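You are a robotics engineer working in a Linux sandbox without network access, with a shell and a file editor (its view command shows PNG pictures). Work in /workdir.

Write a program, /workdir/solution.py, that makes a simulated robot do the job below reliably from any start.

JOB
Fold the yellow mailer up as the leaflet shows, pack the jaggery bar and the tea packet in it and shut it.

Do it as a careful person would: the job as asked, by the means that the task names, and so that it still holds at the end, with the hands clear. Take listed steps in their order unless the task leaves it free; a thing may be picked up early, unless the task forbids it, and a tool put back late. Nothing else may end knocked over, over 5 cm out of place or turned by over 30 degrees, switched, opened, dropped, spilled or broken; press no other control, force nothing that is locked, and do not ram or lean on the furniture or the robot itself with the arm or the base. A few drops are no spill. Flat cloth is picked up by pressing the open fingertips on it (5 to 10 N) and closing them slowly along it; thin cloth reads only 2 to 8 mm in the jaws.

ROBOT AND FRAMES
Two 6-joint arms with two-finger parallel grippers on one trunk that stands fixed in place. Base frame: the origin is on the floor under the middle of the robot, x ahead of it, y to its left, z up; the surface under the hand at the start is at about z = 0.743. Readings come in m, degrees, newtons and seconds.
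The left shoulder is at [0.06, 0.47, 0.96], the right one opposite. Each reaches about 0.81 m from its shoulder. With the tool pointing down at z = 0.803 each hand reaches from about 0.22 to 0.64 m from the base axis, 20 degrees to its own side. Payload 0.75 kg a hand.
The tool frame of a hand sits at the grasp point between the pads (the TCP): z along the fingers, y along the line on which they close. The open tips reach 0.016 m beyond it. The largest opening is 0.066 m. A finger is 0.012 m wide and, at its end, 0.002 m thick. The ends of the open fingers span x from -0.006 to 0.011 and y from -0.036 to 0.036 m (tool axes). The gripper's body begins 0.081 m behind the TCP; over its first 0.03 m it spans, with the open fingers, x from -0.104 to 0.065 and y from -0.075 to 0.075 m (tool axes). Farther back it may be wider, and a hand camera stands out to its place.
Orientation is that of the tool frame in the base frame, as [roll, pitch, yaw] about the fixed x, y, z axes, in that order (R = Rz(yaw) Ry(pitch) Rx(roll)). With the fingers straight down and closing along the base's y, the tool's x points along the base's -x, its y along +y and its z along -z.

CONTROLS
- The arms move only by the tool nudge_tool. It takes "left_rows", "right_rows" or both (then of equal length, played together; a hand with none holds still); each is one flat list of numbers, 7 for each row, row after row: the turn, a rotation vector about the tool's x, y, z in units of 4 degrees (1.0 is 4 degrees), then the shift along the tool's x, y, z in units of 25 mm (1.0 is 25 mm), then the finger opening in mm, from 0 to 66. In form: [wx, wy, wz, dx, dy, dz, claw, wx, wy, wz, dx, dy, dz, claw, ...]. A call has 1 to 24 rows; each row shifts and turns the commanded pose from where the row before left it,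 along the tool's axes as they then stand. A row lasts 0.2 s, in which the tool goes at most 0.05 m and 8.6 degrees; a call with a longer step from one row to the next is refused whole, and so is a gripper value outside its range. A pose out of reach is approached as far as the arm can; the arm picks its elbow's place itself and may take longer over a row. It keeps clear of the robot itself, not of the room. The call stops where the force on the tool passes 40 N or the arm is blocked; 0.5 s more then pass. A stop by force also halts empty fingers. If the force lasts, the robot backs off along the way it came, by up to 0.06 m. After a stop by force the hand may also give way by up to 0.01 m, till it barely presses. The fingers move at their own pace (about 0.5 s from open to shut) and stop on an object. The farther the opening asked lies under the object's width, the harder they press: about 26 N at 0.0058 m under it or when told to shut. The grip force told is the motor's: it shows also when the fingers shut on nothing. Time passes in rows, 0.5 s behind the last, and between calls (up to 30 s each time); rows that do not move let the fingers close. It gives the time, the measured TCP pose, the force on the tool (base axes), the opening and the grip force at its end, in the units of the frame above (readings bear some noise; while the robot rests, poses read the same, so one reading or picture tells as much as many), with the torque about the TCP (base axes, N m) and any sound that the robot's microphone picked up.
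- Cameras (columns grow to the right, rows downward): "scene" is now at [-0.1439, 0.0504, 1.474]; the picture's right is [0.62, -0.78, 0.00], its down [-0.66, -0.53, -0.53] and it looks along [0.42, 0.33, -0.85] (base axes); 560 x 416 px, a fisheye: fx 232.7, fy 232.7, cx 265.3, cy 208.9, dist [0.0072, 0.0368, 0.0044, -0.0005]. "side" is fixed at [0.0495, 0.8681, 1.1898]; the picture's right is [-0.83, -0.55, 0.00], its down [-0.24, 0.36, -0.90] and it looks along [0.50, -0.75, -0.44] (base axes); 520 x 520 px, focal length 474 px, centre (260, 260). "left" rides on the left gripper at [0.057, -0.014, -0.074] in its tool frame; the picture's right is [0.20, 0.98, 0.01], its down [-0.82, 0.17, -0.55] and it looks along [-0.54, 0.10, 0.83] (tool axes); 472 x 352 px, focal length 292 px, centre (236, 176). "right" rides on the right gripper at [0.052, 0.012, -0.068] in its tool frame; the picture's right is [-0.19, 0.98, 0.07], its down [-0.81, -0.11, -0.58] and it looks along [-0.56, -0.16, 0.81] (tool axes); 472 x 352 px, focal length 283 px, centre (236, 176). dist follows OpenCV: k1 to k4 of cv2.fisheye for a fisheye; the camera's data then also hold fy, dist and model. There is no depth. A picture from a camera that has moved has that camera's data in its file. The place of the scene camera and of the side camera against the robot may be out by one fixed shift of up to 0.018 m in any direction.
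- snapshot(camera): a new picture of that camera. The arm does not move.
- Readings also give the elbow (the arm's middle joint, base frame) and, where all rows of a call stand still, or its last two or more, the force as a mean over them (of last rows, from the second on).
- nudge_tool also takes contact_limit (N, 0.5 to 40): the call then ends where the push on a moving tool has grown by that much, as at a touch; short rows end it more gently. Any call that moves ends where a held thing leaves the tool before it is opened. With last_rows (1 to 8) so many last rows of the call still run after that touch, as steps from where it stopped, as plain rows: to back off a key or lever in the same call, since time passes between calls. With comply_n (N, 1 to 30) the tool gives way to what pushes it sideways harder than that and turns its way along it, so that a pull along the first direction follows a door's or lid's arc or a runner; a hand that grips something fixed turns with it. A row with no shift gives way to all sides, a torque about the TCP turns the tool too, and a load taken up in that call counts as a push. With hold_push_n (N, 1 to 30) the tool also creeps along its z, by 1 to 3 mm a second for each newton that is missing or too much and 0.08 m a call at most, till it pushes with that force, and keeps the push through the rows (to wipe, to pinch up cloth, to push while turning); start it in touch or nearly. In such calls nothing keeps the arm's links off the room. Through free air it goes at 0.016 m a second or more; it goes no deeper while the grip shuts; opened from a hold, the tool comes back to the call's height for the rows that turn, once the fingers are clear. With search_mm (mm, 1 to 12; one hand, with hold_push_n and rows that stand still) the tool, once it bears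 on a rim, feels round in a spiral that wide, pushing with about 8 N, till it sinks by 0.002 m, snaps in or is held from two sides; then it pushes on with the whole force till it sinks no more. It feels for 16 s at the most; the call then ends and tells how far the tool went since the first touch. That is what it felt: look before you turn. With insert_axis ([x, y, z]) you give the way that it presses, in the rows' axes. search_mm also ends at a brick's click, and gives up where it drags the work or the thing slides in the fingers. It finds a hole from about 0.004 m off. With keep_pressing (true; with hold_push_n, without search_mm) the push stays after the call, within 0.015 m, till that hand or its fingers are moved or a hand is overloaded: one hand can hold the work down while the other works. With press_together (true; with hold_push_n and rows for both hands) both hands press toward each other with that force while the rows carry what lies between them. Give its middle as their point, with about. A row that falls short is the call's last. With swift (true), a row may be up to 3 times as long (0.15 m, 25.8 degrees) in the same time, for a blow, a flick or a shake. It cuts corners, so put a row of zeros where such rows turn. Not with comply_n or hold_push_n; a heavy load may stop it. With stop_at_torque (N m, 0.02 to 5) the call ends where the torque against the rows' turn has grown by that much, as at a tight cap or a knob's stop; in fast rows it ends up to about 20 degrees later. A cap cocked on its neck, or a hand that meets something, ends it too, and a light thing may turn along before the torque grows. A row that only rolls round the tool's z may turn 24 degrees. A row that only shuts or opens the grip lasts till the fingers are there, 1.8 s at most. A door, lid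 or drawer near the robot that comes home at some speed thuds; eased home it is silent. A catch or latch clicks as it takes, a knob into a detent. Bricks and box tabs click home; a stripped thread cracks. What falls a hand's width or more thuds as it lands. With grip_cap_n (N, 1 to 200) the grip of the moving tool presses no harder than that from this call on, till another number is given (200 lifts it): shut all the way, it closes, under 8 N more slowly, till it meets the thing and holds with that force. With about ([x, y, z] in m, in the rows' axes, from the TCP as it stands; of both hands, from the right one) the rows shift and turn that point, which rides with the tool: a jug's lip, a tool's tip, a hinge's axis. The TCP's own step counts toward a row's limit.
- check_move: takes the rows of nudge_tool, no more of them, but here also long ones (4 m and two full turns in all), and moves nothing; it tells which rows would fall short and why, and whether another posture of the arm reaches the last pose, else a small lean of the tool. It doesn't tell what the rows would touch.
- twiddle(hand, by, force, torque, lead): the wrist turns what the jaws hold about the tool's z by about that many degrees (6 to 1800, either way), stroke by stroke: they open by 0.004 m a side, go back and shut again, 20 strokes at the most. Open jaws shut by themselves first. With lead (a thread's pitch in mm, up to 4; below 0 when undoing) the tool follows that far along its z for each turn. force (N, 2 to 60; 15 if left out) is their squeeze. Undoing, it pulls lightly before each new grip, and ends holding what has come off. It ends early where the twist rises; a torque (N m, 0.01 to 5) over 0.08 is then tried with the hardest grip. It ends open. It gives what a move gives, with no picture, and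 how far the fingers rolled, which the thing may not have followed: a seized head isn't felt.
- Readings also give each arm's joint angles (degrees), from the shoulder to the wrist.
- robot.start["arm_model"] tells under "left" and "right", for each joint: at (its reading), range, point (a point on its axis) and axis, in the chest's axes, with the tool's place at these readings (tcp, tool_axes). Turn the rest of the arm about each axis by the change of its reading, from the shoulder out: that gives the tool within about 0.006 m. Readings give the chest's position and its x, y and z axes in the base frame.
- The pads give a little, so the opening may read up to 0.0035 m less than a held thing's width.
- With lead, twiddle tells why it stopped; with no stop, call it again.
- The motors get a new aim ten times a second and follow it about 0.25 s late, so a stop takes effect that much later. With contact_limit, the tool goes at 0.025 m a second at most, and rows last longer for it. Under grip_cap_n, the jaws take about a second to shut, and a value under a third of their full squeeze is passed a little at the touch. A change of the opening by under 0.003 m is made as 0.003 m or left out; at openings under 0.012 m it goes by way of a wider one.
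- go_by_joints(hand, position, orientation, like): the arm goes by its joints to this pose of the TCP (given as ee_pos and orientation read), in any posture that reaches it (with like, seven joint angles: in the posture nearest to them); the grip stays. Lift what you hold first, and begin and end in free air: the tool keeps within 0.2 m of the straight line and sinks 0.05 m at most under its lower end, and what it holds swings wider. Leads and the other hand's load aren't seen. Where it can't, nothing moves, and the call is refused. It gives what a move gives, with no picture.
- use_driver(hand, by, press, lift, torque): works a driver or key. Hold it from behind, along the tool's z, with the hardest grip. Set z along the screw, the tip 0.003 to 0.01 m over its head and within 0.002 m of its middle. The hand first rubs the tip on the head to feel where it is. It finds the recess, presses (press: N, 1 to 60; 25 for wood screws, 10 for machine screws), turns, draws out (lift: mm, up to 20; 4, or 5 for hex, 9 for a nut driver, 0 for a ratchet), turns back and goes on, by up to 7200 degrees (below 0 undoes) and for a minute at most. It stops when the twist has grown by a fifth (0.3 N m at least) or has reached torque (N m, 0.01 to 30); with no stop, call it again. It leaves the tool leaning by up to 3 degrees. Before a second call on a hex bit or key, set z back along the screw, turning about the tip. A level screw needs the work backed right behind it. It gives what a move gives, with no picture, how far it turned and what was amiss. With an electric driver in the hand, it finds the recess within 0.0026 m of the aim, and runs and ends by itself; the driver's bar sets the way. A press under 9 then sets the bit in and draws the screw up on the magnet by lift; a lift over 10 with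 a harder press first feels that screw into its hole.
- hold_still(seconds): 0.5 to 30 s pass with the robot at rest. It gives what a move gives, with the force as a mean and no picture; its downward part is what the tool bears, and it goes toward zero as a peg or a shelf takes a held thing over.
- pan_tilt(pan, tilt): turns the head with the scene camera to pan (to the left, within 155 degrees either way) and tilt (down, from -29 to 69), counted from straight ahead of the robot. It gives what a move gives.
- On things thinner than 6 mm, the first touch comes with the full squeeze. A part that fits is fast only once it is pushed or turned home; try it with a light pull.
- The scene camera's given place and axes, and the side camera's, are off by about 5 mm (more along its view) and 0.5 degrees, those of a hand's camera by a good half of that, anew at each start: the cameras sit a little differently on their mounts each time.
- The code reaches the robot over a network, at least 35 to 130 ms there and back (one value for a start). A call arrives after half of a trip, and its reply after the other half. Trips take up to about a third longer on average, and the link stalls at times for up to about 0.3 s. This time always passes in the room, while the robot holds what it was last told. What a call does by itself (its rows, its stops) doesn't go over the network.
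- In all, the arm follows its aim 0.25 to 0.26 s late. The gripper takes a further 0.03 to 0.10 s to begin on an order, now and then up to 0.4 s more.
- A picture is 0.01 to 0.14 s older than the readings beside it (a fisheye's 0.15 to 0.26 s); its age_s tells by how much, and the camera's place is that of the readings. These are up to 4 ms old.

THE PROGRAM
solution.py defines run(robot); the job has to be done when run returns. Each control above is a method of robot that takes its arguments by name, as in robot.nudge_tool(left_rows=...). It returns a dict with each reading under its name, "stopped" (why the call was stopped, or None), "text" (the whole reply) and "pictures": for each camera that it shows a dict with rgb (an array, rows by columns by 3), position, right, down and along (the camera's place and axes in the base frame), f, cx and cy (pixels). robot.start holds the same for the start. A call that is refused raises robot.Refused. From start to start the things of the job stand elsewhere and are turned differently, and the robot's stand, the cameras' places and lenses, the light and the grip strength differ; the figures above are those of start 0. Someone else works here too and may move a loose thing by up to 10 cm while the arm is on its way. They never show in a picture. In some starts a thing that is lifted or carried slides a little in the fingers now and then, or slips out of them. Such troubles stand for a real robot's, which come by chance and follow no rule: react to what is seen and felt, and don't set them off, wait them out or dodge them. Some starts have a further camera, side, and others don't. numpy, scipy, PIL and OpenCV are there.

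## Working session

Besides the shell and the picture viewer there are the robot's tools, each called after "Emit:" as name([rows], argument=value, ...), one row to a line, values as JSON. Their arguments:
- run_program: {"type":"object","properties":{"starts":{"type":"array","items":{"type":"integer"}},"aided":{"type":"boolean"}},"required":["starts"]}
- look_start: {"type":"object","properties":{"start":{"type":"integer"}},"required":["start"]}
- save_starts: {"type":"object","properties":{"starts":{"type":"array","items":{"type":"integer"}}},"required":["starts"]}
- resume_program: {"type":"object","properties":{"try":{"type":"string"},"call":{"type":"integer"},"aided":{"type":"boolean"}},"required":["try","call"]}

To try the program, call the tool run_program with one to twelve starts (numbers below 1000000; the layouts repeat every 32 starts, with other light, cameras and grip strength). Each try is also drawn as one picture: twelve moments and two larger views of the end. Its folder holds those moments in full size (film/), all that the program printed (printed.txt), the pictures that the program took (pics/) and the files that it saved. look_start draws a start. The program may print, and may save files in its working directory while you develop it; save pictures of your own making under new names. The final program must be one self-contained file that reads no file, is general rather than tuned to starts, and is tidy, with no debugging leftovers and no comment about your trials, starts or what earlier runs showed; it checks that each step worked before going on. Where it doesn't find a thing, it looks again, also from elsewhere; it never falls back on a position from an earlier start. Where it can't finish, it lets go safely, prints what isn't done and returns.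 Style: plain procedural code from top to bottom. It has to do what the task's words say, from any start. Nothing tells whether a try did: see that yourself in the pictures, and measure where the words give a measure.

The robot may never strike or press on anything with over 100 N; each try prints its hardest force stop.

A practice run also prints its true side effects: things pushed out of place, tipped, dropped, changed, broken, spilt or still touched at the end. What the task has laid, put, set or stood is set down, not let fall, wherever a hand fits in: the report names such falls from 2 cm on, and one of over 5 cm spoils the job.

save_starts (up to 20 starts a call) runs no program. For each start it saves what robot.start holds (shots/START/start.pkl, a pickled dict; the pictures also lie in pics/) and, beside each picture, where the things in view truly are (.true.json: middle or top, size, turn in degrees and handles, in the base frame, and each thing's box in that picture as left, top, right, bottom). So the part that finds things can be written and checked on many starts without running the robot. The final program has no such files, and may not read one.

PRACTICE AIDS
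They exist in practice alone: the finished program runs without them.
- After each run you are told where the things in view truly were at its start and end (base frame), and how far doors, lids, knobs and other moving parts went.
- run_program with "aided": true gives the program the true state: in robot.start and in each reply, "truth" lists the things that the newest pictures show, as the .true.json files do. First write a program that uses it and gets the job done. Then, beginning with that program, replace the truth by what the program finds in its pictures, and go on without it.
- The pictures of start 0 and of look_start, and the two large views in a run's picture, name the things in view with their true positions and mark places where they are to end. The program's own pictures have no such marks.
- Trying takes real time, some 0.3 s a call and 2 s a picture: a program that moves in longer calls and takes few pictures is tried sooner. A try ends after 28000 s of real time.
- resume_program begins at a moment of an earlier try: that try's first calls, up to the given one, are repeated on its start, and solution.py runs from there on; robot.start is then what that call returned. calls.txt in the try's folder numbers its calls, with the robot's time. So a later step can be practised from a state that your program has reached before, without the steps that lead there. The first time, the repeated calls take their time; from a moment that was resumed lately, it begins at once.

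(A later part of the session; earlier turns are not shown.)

```bash
cd /workdir && cat src/e_see.py
```

```text
# ---------------------------------------------------------------- pictures

TABLE_GUESS = frame((0, 0, -741))
PIXEL, FAR = 3.0, 1e4

# What is not known of the cameras and arms: a camera's shift and turn; for a hand also six joint offsets and
# the shift and turn of the arm's foot. These are the sizes to be expected.
HAND_SPREAD = np.array([3, 3, 6, 0.3, 0.3, 0.3] + [1.2, 0.8, 0.8, 3, 2.5, 3] + [4, 4, 9, 0.5, 0.5, 0.5])
SPREADS = {"scene": np.array([12, 12, 14, 0.5, 0.5, 0.5]), "left": HAND_SPREAD, "right": HAND_SPREAD}


def stated_place(picture):
    u, _, vt = np.linalg.svd(np.column_stack([picture["right"], picture["down"], picture["along"]]))
    return frame(np.array(picture["position"]) * 1000, u @ vt)


def from_above(picture):
    """The head's picture as a plain camera at the same place would take it, looking straight down."""
    placed = stated_place(picture)
    x, y, height = apply(TABLE_GUESS, placed[:3, 3])
    lens = height / PIXEL, np.array([720 - y, 1000 - x]) / PIXEL
    R = np.array([[0.0, -1, 0], [-1, 0, 0], [0, 0, -1]])
    seen = rays(lens, pixel_grid((300, 450))) @ R.T @ placed[:3, :3]
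    angle = np.arccos(seen[..., 2])
    if picture.get("model") == "fisheye":
        radius = angle * np.polyval([*picture["dist"][::-1], 1], angle ** 2)
    else:
        radius = np.tan(np.minimum(angle, 1.4))
    focal = [picture["f"], picture.get("fy", picture["f"])]
    source = unit(seen[..., :2]) * radius[..., None] * focal + [picture["cx"], picture["cy"]]
    rgb = cv2.remap(np.float32(picture["rgb"]), np.float32(source), None, cv2.INTER_CUBIC)
    return np.maximum(rgb, 0), lens, frame((x, y, height), R)


def pixel_grid(shape, step=1):
    return np.mgrid[:shape[0]:step, :shape[1]:step][::-1].transpose(1, 2, 0) + (step - 1) / 2


def rays(lens, pixels):
    return unit(np.concatenate([(pixels - lens[1]) / lens[0], np.ones(pixels.shape[:-1] + (1,))], -1))


def project(lens, T, points):
    seen = (points - T[:3, 3]) @ T[:3, :3]
    return lens[1] + lens[0] * seen[..., :2] / np.maximum(seen[..., 2:], 0.05 * np.linalg.norm(seen, axis=-1)[..., None])


def on_plane(lens, T, pixels, height=0.0):
    along = rays(lens, pixels) @ T[:3, :3].T
    return T[:3, 3] + along * (height - T[2, 3]) / np.minimum(along[..., 2:], -0.02)


def sample(image, pixels):
    return map_coordinates(image, [pixels[..., 1], pixels[..., 0]], order=1, mode="nearest")


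def arm_with(hand, errors):
    foot = frame(shoulder(hand))
    return dict(base=TABLE_GUESS @ foot @ small_move(errors[12:]) @ inverse(foot), offsets=np.radians(errors[6:12]))


def place_of(view, errors=None):
    camera = view["camera"]
    errors = state["errors"][camera] if errors is None else errors
    if camera == "scene":
        return view["placed"] @ small_move(errors)
    arm = arm_with(camera, errors)
    tip = arm["base"] @ chain(camera, view["joints"][camera] + arm["offsets"])[0]
    return tip @ arms[camera]["mount"] @ small_move(errors)


def make_view(camera, picture):
    """A picture as a plain camera takes it, and the arms as they stand in it."""
    if camera == "scene":
        rgb, lens, placed = from_above(picture)
    else:
        rgb, placed = np.float32(picture["rgb"]), None
        lens = picture["f"], np.array([picture["cx"], picture["cy"]]) - 0.5
    return dict(camera=camera, lens=lens, placed=placed, shape=rgb.shape[:2], rgb=cv2.GaussianBlur(rgb, (0, 0), 0.8) + 4,
                joints={hand: read_joints(hand) for hand in HANDS}, openings={hand: width(hand) for hand in HANDS})


def learn_colours(views):
    """The table's tint in one camera's views, and how far the mailer's yellow lies from it."""
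    colours = []
    for view in views:
        spots = on_plane(view["lens"], place_of(view), pixel_grid(view["shape"]))
        colours.append(view["rgb"][(np.abs(spots[..., :2] - [450, 100]) < [190, 450]).all(axis=-1) & (robot_depth(view) == FAR)])
    tints = np.log(np.vstack(colours))
    tints -= tints[:, 1:2]
    table = np.median(tints[tints[:, 0] < np.percentile(tints[:, 0], 12) + 0.1], axis=0)
    yellowness = (tints - table) @ [0.5, 0, -1]
    strength = np.clip(np.median(np.r_[yellowness[yellowness > 0.45], 1]), 0.7, 1.2)
    state["colours"][views[0]["camera"]] = np.exp(table), strength


def add_colours(view):
    table, strength = state["colours"][view["camera"]]
    red, green, blue = np.moveaxis(view["rgb"] / table, -1, 0)
    warm, cold = np.log(red / green), np.log(blue / green)
    view.update(warm=warm, cold=cold, glow=(red + green) / 2 - blue,
                yellow=np.clip((warm / 2 - cold) / strength * 4 - 1.2, 0, 1) * np.clip(warm / 0.1, 0, 1))
    return view


def take(camera):
    view = make_view(camera, call("snapshot", camera=camera)["pictures"][camera])
    return add_colours(view) if camera in state["colours"] else view


def robot_depth(view, margin=3):
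    """For each pixel, how far off it may meet one of the arms or the robot's platform."""
    T, shape = place_of(view), view["shape"]
    along = rays(view["lens"], pixel_grid(shape, 4)) @ T[:3, :3].T
    level = on_plane(view["lens"], T, pixel_grid(shape, 4), min(PLATFORM_TOP, T[2, 3] / 2))
    depth = np.where(level[..., 0] < PLATFORM_EDGE + 20, 0, FAR)
    for hand in HANDS:
        centres, radii = arm_balls(hand, view["joints"][hand], view["openings"][hand])
        for centre, radius in zip(centres[0] - T[:3, 3], radii):
            distance = np.linalg.norm(centre)
            radius += distance / 100 + (0 if hand == view["camera"] else margin)
            if distance > radius + 12:
                hit = along @ centre > np.sqrt(distance ** 2 - radius ** 2)
                depth[hit] = np.minimum(depth[hit], distance - radius)
    return cv2.resize(depth, None, fx=4, fy=4, interpolation=cv2.INTER_NEAREST)[:shape[0], :shape[1]]


# ---------------------------------------------------------------- finding the mailer

def facing_frames(frames, T):
    """The panels' frames, moved to the face that the camera at T sees."""
    frames = np.array(list(frames.values()))
    normals = frames[:, :3, 2]
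    above = np.einsum("ij,ij->i", T[:3, 3] - frames[:, :3, 3], normals) > CARD / 2
    frames[:, :3, 3] += normals * np.where(above, CARD / 2, -CARD / 2)[:, None]
    return frames


def silhouette(view, T, frames):
    mask = np.zeros(view["shape"], np.uint8)
    for F, (_, _, _, outline) in zip(facing_frames(frames, T), PANELS.values()):
        cv2.fillConvexPoly(mask, np.int32(project(view["lens"], T, apply(F, outline)) * 16), 1, shift=4)
    return mask


def rim_at(frames, T, chosen, out=0.0):
    F = facing_frames(frames, T)[RIM_PANELS[chosen]]
    return np.einsum("nij,nj->ni", F[:, :3, :3], (RIM_POINTS + out)[chosen]) + F[:, :3, 3]


def find_edges(view, T, frames, reach):
    """Where the yellow ends, within `reach` of each rim point that should lie on the mailer's outline."""
    lens, everything = view["lens"], np.arange(len(RIM_POINTS))
    points = rim_at(frames, T, everything)
    pixels, distance = project(lens, T, points), np.linalg.norm(points - T[:3, 3], axis=1)
    along, out = (project(lens, T, rim_at(frames, T, everything, step)) - pixels
                  for step in (np.cross(RIM_OUTWARDS, UP), RIM_OUTWARDS))
    normals = unit(along[:, ::-1] * [1, -1])
    normals *= np.sign((normals * out).sum(axis=1))[:, None]
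    mask = cv2.morphologyEx(silhouette(view, T, frames), cv2.MORPH_CLOSE, np.ones((3, 3))).astype(float)
    size = np.array(mask.shape[::-1])
    free = np.max([sample(mask, pixels + normals * k) for k in (2.5, 4, 6)], axis=0) < 0.3
    chosen = everything[free & ((pixels > 4) & (pixels < size - 5)).all(axis=1) & ((points - T[:3, 3]) @ T[:3, 2] > 50)]
    pixels, normals, scale = pixels[chosen], normals[chosen], distance[chosen] / lens[0]

    span = np.clip(reach / scale, 2.5, 45)
    steps = np.arange(-span.max(initial=3), span.max(initial=3) + 0.1, 0.5)
    window = np.arange(-3, 3.1, 0.5)
    lines = pixels[:, None] + normals[:, None] * np.r_[steps[0] + window[:6], steps, steps[-1] + window[7:]][:, None]
    profile = np.lib.stride_tricks.sliding_window_view(sample(view["yellow"], lines), len(window), axis=1)
    fall = profile @ -window / window[7:].sum() * (np.abs(steps) <= span[:, None])
    best = (fall - 0.3 * np.abs(steps) / span[:, None]).argmax(axis=1)
    found = pixels + normals * steps[best, None]
    for _ in range(2):
        glow = sample(view["glow"], found[:, None] + normals[:, None] * window[:, None])
        level = np.clip((glow - glow[:, -1:]) / np.maximum(glow[:, :1] - glow[:, -1:], 1), 0, 1)
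        found = found + normals * (level.mean(axis=1, keepdims=True) - 0.5) * 6.5
    good = ((sample(view["yellow"], found - 3 * normals) > 0.7) & (sample(view["yellow"], found + 4 * normals) < 0.3)
            & (sample(view["robot"], found + normals) > distance[chosen]) & ((found > 3) & (found < size - 4)).all(axis=1))
    expected = (sample(view["robot"], pixels) > distance[chosen]).sum()
    return dict(chosen=chosen[good], found=found[good], normals=normals[good] * scale[good, None], expected=expected)


def fit(views, spreads, reaches, noise=6.0):
    """Adjust the box's place, folds and cameras named in `spreads` till the outline lies on the pictures' edges.
    Returns for each view the share of the outline that fits, and its length."""
    now = {"box": np.array([*state["box"][:2, 3], heading_of(state["box"])]), **state["errors"],
           **{name: np.array([angle]) for name, angle in state["folds"].items()}}
    owners = [name for name in spreads for _ in now[name]]
    sigma = np.concatenate([np.broadcast_to(spreads[name], now[name].shape) for name in spreads])
    x = np.concatenate([now[name] for name in spreads])
    expected = np.where([name in SPREADS for name in owners], 0, x)

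    def model(x):
        values = {**now, **dict(zip(spreads, np.split(x, np.cumsum([len(now[name]) for name in spreads]))))}
        return values, panel_frames(flat_frame(*values["box"]), {name: values[name][0] for name in PANELS})

    def misses(view, edge, values, frames):
        T = place_of(view, values[view["camera"]])
        off = project(view["lens"], T, rim_at(frames, T, edge["chosen"])) - edge["found"]
        return (off * edge["normals"]).sum(axis=1)

    for view in views:
        view["robot"] = robot_depth(view)
    for reach in reaches:
        values, frames = model(x)
        edges = [find_edges(view, place_of(view, values[view["camera"]]), frames, reach) for view in views]
        base = [misses(view, edge, values, frames) for view, edge in zip(views, edges)]
        columns = []
        for owner, step in zip(owners, np.eye(len(x)) * 0.01):
            moved = model(x + step)
            columns.append(np.concatenate([b * 0 if owner in SPREADS and owner != view["camera"] else
                                           misses(view, edge, *moved) - b for view, edge, b in zip(views, edges, base)]))
        J, r, change = np.array(columns).T * 100, np.concatenate(base), np.zeros(len(x))
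        for scale in np.geomspace(reach, reach / 5, 6):
            weights = 1 / (1 + ((r + J @ change) / scale) ** 2) / noise ** 2
            change = -np.linalg.solve(J.T * weights @ J + np.diag(sigma ** -2.0),
                                      J.T @ (weights * r) + (x - expected) / sigma ** 2)
        x = x + change
    values, frames = model(x)
    state["box"] = flat_frame(*values["box"])
    state["folds"] = {name: float(values[name][0]) for name in PANELS}
    state["errors"] = {name: values[name] for name in SPREADS}
    for hand in HANDS:
        arms[hand].update(arm_with(hand, values[hand]))
        arms[hand]["goal"] = pose_at(hand, arms[hand]["q"])
    for view, edge in zip(views, edges): view['edge'] = edge; view['res'] = misses(view, edge, values, frames) #D
    counts = [(np.abs(misses(view, edge, values, frames)) < 3).sum() for view, edge in zip(views, edges)]
    return np.array([(count / max(edge["expected"], 1), 5 * count) for count, edge in zip(counts, edges)])


def evidence(view):
    """1 where the picture is yellow, -1 where it is not, 0 where the robot may hide it."""
    return np.float32(np.where(view["yellow"] > 0.5, 1, np.where(robot_depth(view) < FAR, 0, -1)))


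def search_box(view, turns):
    """Slide and turn the mailer's outline over the view from above to where it covers the yellow best."""
    T, votes, found = place_of(view), cv2.copyMakeBorder(evidence(view), *[40] * 4, cv2.BORDER_CONSTANT), []
    for angle in turns:
        box = state["box"] @ flat_frame(0, 0, angle)
        mask = silhouette(view, T, panel_frames(box, state["folds"]))
        x, y, w, h = cv2.boundingRect(mask)
        _, score, _, corner = cv2.minMaxLoc(cv2.matchTemplate(votes, np.float32(mask[y:y + h, x:x + w]), cv2.TM_CCORR))
        before, after = on_plane(view["lens"], T, np.array([(x, y), np.subtract(corner, 40)]))
        found.append((score, frame(after - before) @ box))
    state["box"] = max(found, key=lambda option: option[0])[1]


def search_folds(view, guesses):
    """Of these guesses at some folds, keep the one with which the mailer covers the yellow best."""
    T, votes, believed = place_of(view), evidence(view), state["folds"]

    def cover(folds):
        change = sum(abs(folds[name] - believed[name]) for name in folds)
        return votes[silhouette(view, T, panel_frames(state["box"], folds)) > 0].sum() - change / 4

    state["folds"] = max([believed] + [{**believed, **guess} for guess in guesses], key=cover)


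def any_of(**angles):
    return [dict(zip(angles, values)) for values in product(*angles.values())]


def as_believed(*names):
    return [{name: fold(name) for name in names}]


def slack():
    """How far the folds that are free to spring may be from where they are believed to be."""
    if fold("back") < 15:
        return {}
    flaps = [name for name in PANELS if name.endswith(("ear", "wing", "tuck"))]
    return {**dict.fromkeys(("front", "back"), 1 if fold("left outer") > 80 else 5), "lid": 3, **dict.fromkeys(flaps, 8)}


def look(guesses=({},)):
    """Find the mailer anew from above, and the folds that are guessed at, starting from the best guess."""
    view, before, results = take("scene"), {"box": state["box"], "folds": state["folds"]}, []
    loose = guesses[0]
    for turns in ((), range(-30, 31, 5), range(-180, 180, 6)):
        state.update(before)
        if turns:
            search_box(view, turns)
        search_folds(view, guesses)
        share, length = fit([view], {"box": [15, 15, 5], **slack(), **dict.fromkeys(loose, 8)}, [20, 14, 8, 5], 3)[0]
        state["folds"] = {**before["folds"], **{name: state["folds"][name] for name in loose}}
        results.append((length - 60 * len(results), share, {name: state[name] for name in before}))
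        if share > 0.7:
            break
    length, share, best = max(results, key=lambda result: result[0])
    state.update(best if length > 200 and share > 0.3 else before)
    looked(share, length, loose) #D
    if state["box"] is before["box"]:
        raise Trouble("the mailer is not seen")
    return view


# ---------------------------------------------------------------- finding the other things

PACKETS = ("jaggery bar", "tea packet")
PACKET_FOOT, PACKET_TOP = 4.0, 24.0
TRAY_SIZE = (190, 125)


def shaped(mask, operation, size):
    return cv2.morphologyEx(np.uint8(mask), operation, cv2.getStructuringElement(cv2.MORPH_ELLIPSE, (size, size))) > 0


def outlines(mask):
    return [c[:, 0] for c in cv2.findContours(np.uint8(mask), cv2.RETR_EXTERNAL, cv2.CHAIN_APPROX_NONE)[0]]


def filled(shape, outline):
    return cv2.fillPoly(np.zeros(shape, np.uint8), [np.int32(outline)], 1) > 0


def mailer_mask(view):
    return silhouette(view, place_of(view), panel_frames(state["box"], state["folds"])) > 0


def packet_patches(view, name, strength):
    """Outlines of what is at least that strongly of the packet's colour: green for tea, brown for jaggery."""
    warm, cold = view["warm"] / strength, view["cold"] / strength
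    mask = (warm + cold < -0.22) & (warm < -0.04) if name == "tea packet" else (warm - cold / 2 > 0.5) & (warm > 0.33)
    mask &= ~shaped(mailer_mask(view), cv2.MORPH_DILATE, 7)
    return outlines(shaped(shaped(mask, cv2.MORPH_CLOSE, 9), cv2.MORPH_OPEN, 3))


def packet_points(packet, count=2):
    """Points through a packet, which is given as x, y, heading, length and width."""
    grid = np.mgrid[-0.5:0.5:count * 1j, -0.5:0.5:count * 1j, PACKET_FOOT:PACKET_TOP:2j].reshape(3, -1).T
    return apply(flat_frame(*packet[:3]), grid * [*packet[3:], 1])


def find_packet(view, name):
    """The patch of the packet's colour that is most like a flat block of its size within the right arm's reach."""
    T, lens, found = place_of(view), view["lens"], []
    directions = np.array(cos_sin(np.arange(0, 360, 10)))
    for outline in (patch for strength in (1, 1.3, 1.6) for patch in packet_patches(view, name, strength)):
        spots = on_plane(lens, T, outline, PACKET_TOP - 5)
        (x, y), sides, heading = cv2.minAreaRect(np.float32(spots[:, :2]))
        if not (75 < max(sides) < 145 and 35 < min(sides) < 85) or np.hypot(*([x, y] - shoulder("right")[:2])) > 700:
            continue
        scale, reach = np.linalg.norm(spots[0] - T[:3, 3]) / lens[0], (outline @ directions).max(axis=0)

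        def misses(p):
            core = packet_points(p - [0, 0, 0, 6 * scale, 6 * scale])
            return np.r_[(project(lens, T, core) @ directions).max(axis=0) + 3 - reach, (p[3] - 2 * p[4]) / scale] * scale

        best = least_squares(misses, [x, y, heading + 90 * (sides[1] > sides[0]), 102, 51], loss="soft_l1")
        found.append(((np.std(best.fun) + max(abs(best.x[3] - 104) - 13, 0) / 2) / (1.5 + scale), best.x))
    misfit, packet = min(found, key=lambda option: option[0], default=(np.inf, None))
    state['misfit'] = misfit #D
    return packet if misfit < 1 else None


def map_table(view):
    """The table's edges, and points on the things that stand on it besides the mailer.
    The packets' tray mirrors the table, so it is placed by the packets."""
    shape = view["shape"]
    spots = on_plane(view["lens"], place_of(view), pixel_grid(shape))
    tint = np.hypot(*(cv2.GaussianBlur(np.float32(c), (0, 0), 1.2) for c in (view["warm"], 0.7 * view["cold"])))
    bare = shaped(tint < 0.11, cv2.MORPH_OPEN, 7)
    mailer = shaped(mailer_mask(view), cv2.MORPH_DILATE, 15)
    patches = [outline for outline in outlines(bare) if cv2.contourArea(outline) > 600]
    corners = cv2.approxPolyDP(cv2.convexHull(np.vstack(patches)), 1.5, True)[:, 0]
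    rim = spots[corners[:, 1], corners[:, 0], :2]
    outwards = unit((np.roll(rim, -1, axis=0) - rim)[:, ::-1] * [1, -1])
    outwards *= np.sign(outwards[0] @ (rim[0] - rim.mean(axis=0)))
    state["edges"] = np.c_[outwards, (outwards * rim).sum(axis=1)]

    taken = shaped(filled(shape, corners) & ~bare & ~mailer & (robot_depth(view, 12) == FAR), cv2.MORPH_OPEN, 9)
    packets = [packet for packet in state["packets"].values() if packet is not None]
    blocks = [packet_points(packet, 8) for packet in packets]
    if len(packets) == 2 and np.linalg.norm((packets[0] - packets[1])[:2]) < 125:
        x, y = (packets[0] - packets[1])[:2]
        state["tray"] = [*(packets[0] + packets[1])[:2] / 2, np.degrees(np.arctan2(y, x)), *TRAY_SIZE]
    if "tray" in state:
        blocks.append(packet_points(state["tray"], 16) * [1, 1, 0.5])
    tops = np.full(shape, 60.0)
    for packet in packets:
        tops[np.linalg.norm(spots[..., :2] - packet[:2], axis=-1) < 105] = 14
    for outline in outlines(taken & (tops > 14)):
        if max(cv2.minAreaRect(outline)[1]) * PIXEL > 310:
            tops[filled(shape, outline)] = 250
    slope = 10 + 3 * PIXEL * cv2.distanceTransform(np.uint8(taken), cv2.DIST_L2, 3)
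    spots[..., 2] = np.minimum(tops, slope)
    state["things"] = cKDTree(np.vstack([spots[::3, ::3][taken[::3, ::3]], *blocks, -FAR * UP]))
```

```bash
cd /workdir && cat src/g_job.py
```

```text
# ---------------------------------------------------------------- the ways of the hands

TUCKING = ((52, 114, 42), (58, 113, 42), (63, 110, 40), (67, 107, 37))  # lid, tuck flap, the fingers' place on it


def fork_at(angle, y):
    """The left hand's open jaws round the lid's wing, one finger under it."""
    tilt, opening = np.interp(angle, (0, 45), (56, 76)), np.interp(angle, (0, 40), (50, 30))
    R = axes(attitude(-90, tilt, 0)[:, 2], inward(BACK, angle))
    return at(swing((HALF_DEPTH, y), BACK, 135, angle, -CARD / 2), R, -opening / 2), opening


def fork_way(depth):
    lifting = [(*fork_at(a, np.interp(a, (3, 35), (depth, 78))), 2 * inward(BACK, a))
               for a in (3, 6, 10, 15, 20, 30, 40, 50, 60, 70, 80)]
    return ([(raised(fork_at(0, 146)[0], height), 50) for height in (60, 3)]
            + [fork_at(0, 144), fork_at(0, 124), fork_at(1, depth)]
            + lifting + [fork_at(a, 80) for a in (70, 60, 50, 40, 35)] + [fork_at(35, 160)])


def pusher_at(angle, y=72, push=0):
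    radius = np.interp(angle, (100, 120, 140, 155), (135, 100, 68, 52))
    R = attitude(-90, np.interp(angle, (100, 160), (72, 45)), 0)
    point = swing((HALF_DEPTH, y), BACK, radius, angle, -3 - 3 * abs(cos_sin(angle)[0]))
    return at(point, R), 0, push * inward(BACK, angle)


def pusher_way(start):
    """The shut fingers go behind the lid and press the back wall far over, since it springs back by half."""
    pushing = [pusher_at(a, push=np.interp(a, (100, 140), (2, 6))) for a in np.linspace(start, 150, 13)]
    return ([pusher_at(start - 10, 165), pusher_at(start - 10)] + pushing
            + [pusher_at(a) for a in range(150, 75, -10)] + [pusher_at(80, 170)])


def chisel_at(angle, radius, push=0, opening=24):
    """The left hand's lower finger under the front wall."""
    R = attitude(0, 90 - max(angle, 48), -90)
    point = swing((-HALF_DEPTH, -70), FRONT, radius, angle, -CARD / 2)
    return at(point + UP, R, -np.sign(R[0, 1]) * max(opening, CARD) / 2), opening, push * inward(FRONT, max(angle, 30))


def chisel_way():
    return ([(raised(chisel_at(0, 74)[0], height), 24) for height in (35, 4)]
            + [(chisel_at(0, 72)[0], 24, -1.5 * UP), (chisel_at(0, 56)[0], 24, (2, 0, -1.5))]
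            + [chisel_at(a, np.interp(a, (0, 50), (56, 52)), 4) for a in np.linspace(4, 50, 11)]
            + [chisel_at(45, 44, 2), chisel_at(42, 34, 1), chisel_at(46, 34, 2, 8)]
            + [(chisel_at(a, 34, 0, 0)[0], 0, -3 * UP) for a in range(55, 106, 10)]
            + [chisel_at(a, 34, 0, 0) for a in range(100, 59, -10)])


def tuck_way():
    """The jaws take the tuck flap from the left and roll it forwards."""
    def on_tuck(angle):
        tuck = panel_frames(np.eye(4), {**state["folds"], "tuck": angle})["tuck"]
        return at(apply(tuck, (TUCK_CREASE + 38, 60, CARD / 2)), axes((0, -1, 0), -tuck[:3, 2]))

    start = fold("tuck")
    angles = [*np.linspace(start, 126, 11)[1:], *np.linspace(126, 62, 4)]
    return [(backed(on_tuck(start), 45), 44), (on_tuck(start), 44)] + [(on_tuck(a), 0) for a in angles]


def tilted_with_lid(T, angle):
    lids = [panel_frames(np.eye(4), {**state["folds"], "lid": a})["lid"] for a in (angle, fold("lid"))]
    return lids[0] @ inverse(lids[1]) @ T


def ear_way(side, wall):
    """Open jaws come from the side; one finger ploughs the ear round till both press it flat on its wall."""
    s, out = SIDE[side], {"front": -1, "back": 1}[wall]
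    lean, start = state["folds"][wall], min(state["folds"]["%s %s ear" % (side, wall)], 0) - 25

    def finger(angle, radius, height, opening=66):
        c, n = cos_sin(angle)
        R = attitude(-90 * s, np.interp(height, (16, 42), (54, 70)), 0) if out > 0 else attitude(-90 * s, 50, 180)
        point = swing((out * HALF_DEPTH, s * (EAR_CREASE + radius * c)), (out, 0), height,
                      lean if height < 20 else 90, radius * n)
        return at(point, R, -out * np.sign(R[0, 1]) * opening / 2), opening

    if wall == "back":
        rows = [(start, 45, 14), (0, 45, 14), (20, 45, 14), (40, 45, 15), (60, 42, 16), (80, 40, 17), (100, 39, 18),
                (65, 42, 18), (30, 42, 19), (30, 40, 42), (60, 38, 42), (80, 36, 42, 62), (100, 34, 42, 48),
                (120, 32, 42, 37), (140, 28, 42, 27), (170, 22, 42, 10)]
    else:
        rows = [(a, 38, 42) for a in (start, 0, 20, 40, 60, 80)]
        rows += [(100, 35, 42, 58), (120, 36, 42, 48), (140, 38, 42, 36), (170, 30, 42, 10)]
    way = [finger(*row) for row in rows]
    return [(backed(way[0][0], 45), 66), *way[:-1], (way[-1][0], 14)]


def wing_way(side):
    s = SIDE[side]
    lid = panel_frames(np.eye(4), state["folds"])["lid"]
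    R = axes(attitude(-90 * s, 68, 0)[:, 2], -s * lid[:3, 2])

    def finger(angle, radius, opening=66):
        c, n = cos_sin(angle)
        point = apply(lid, (LID_CREASE + 48, s * (WING_CREASE + radius * c), CARD / 2 + radius * n + 5 * max(n, 0) ** 4))
        return at(point, R, -s * opening / 2), opening

    way = [finger(a, 42) for a in range(-25, 96, 20)]
    return [(backed(way[0][0], 45), 66), *way, finger(110, 38, 58), finger(125, 38, 48), finger(140, 38, 36),
            (finger(170, 30, 10)[0], 14)]


def roller_at(side, outer, over, tilt, opening, push=0, reach=46):
    """A finger's end on the inner side wall, which has been rolled `over` the outer wall's top."""
    s = SIDE[side]
    folds = {side + " outer": outer, side + " top": over / 3, side + " inner": over * 2 / 3}
    inner = panel_frames(np.eye(4), folds)[side + " inner"]
    R = rot_x(-s * np.radians(tilt)) @ attitude(0, np.interp(outer, (0, 60), (0, 24)), 0)
    return at(apply(inner, (0, s * (INNER_CREASE + reach), 0)), R, -s * opening / 2), opening, push * inner[:3, 2]


def roll_way(side):
    """From under the flat side's edge, or from outside a side that has sprung back, up and over into the mailer."""
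    if fold(side + " outer") < 25:
        way = [(raised(roller_at(side, 0, 0, 50, 0, reach=reach)[0], height), 0)
               for reach, height in ((80, 20), (72, 4), (54, 4))]
        rows = [(10, 0, 55, 0, 1), (25, 0, 60, 0, 2), (40, 0, 60, 0, 2), (55, 5, 55, 0, 2), (70, 10, 45, 0, 2),
                (85, 15, 35, 0, 3), (90, 30, 28, 15, 4), (90, 50, 18, 35, 5, 48), (90, 70, 8, 55, 5, 50),
                (90, 90, 0, 66, 5, 51)]
    else:
        way = [(backed(roller_at(side, 50, 95, 40, 66, 0, 48)[0], distance), 66) for distance in (70, 30, 8)]
        rows = [(50, 110, 40, 66, 2, 48), (65, 110, 25, 66, 2, 48), (80, 110, 10, 66, 3, 50)]
    rows += [(90, 105, 0, 66, 5, 50), (90, 120, 0, 64, 5, 50), (90, 135, 0, 54, 5, 51), (90, 150, 0, 44, 3, 56),
             (90, 160, 0, 36, 2, 64)]
    return way + [roller_at(side, *row) for row in rows]


def closer_at(angle, push=0):
    """Both fingers' ends on the lid's outer face."""
    lid = panel_frames(np.eye(4), {"back": 90, "lid": angle})["lid"]
    R = attitude(180, np.interp(angle, (-30, 90), (72, 35)), 0)
    return at(apply(lid, (LID_CREASE + 92, 0, -3)), R), 66, push * lid[:3, 2]


def steerer_at(lid, angle, radius=42, push=0):
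    """Both fingers' ends on the tuck flap's outer face."""
    tuck = panel_frames(np.eye(4), {"back": 90, "lid": lid, "tuck": angle})["tuck"]
    return at(apply(tuck, (TUCK_CREASE + radius, 0, -2)), attitude(0, 55, 0)), 66, push * tuck[:3, 2]


def front_way():
    """The right hand's fingers bear on the front wall's top, and then go round the tuck flap."""
    return [(at((x, 0, z), attitude(0, 60, 0)), 66, -push * UP) for x, z, push in (
        (-80, 90, 0), (-50, 76, 0), (-50, 69, 14), (-50, 79, 0), (-105, 80, 0), (-105, 135, 0))]


def steering_way():
    """The right hand's fingers lead the tuck flap in behind the front wall, and then back that wall."""
    start = min(fold("tuck"), 65)
    return ([steerer_at(45, start - 15)] + [steerer_at(45, a, push=2) for a in np.linspace(start, 115, 5)]
            + [steerer_at(*row, 3) for row in TUCKING]
            + [(at((x, 0, z), attitude(0, 55, 0)), 66) for x, z in ((-90, 80), (-90, 45), (-66, 45))])


def stow_way(height, lean, flip):
    """Down into the mailer, tipped forwards so that the hand passes under the tuck flap and clears the lid."""
    R = rot_y(np.radians(-10)) @ rot_z(flip * np.pi / 2) @ attitude(0, lean, 0)
    return [(at(point, R), 0) for point in ((-90, 0, 120), (-15, 0, 100), (-12, 0, 60), (14, 0, height + 14), (17, 0, height))]


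def viewing_pose(hand, target, R, distance):
    """The pose with tool axes R in which the hand's camera sees the target between the fingers' ends."""
    eye = arms[hand]["mount"][:3, 3]
    return frame(target - R @ (eye - unit(eye) * distance), R)


def viewing_postures(hand, count):
    """Postures, as unlike each other as may be, in which the hand's camera looks at the blank."""
    options = []
    for spot, towards, tilt, roll, distance in product(((0, 0), (170, 0), (20, 190), (20, -190)), range(0, 360, 45),
                                                       (5, 30, 50, 70), range(0, 360, 90), (250, 340)):
        T = viewing_pose(hand, apply(state["box"], (*spot, 0)), attitude(towards, tilt, roll), distance)
        q = postures_for(hand, T)[0]
        if joint_margin(q) > 10 and q[0] < 1.7 and q[1] > -0.4 and q[4] > 0.3 and (T @ arms[hand]["mount"])[2, 2] < -0.55:
            centres, radii = arm_balls(hand, q, 66)
            if min((centres[..., 2] - radii).min(), platform_gap(centres, radii), things_gap(centres, radii)) > 70:
                options.append(q)
    check(len(options) > 3, "the %s hand's camera cannot be brought over the blank" % hand)
    options, weights, chosen = np.array(options), [2, 2, 2, 1, 1.5, 0.6], [0]
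    while len(chosen) < count:
        chosen.append(np.linalg.norm((options[:, None] - options[chosen]) * weights, axis=2).min(axis=1).argmax())
    return sorted(options[chosen], key=lambda q: q[3] + q[5])
```

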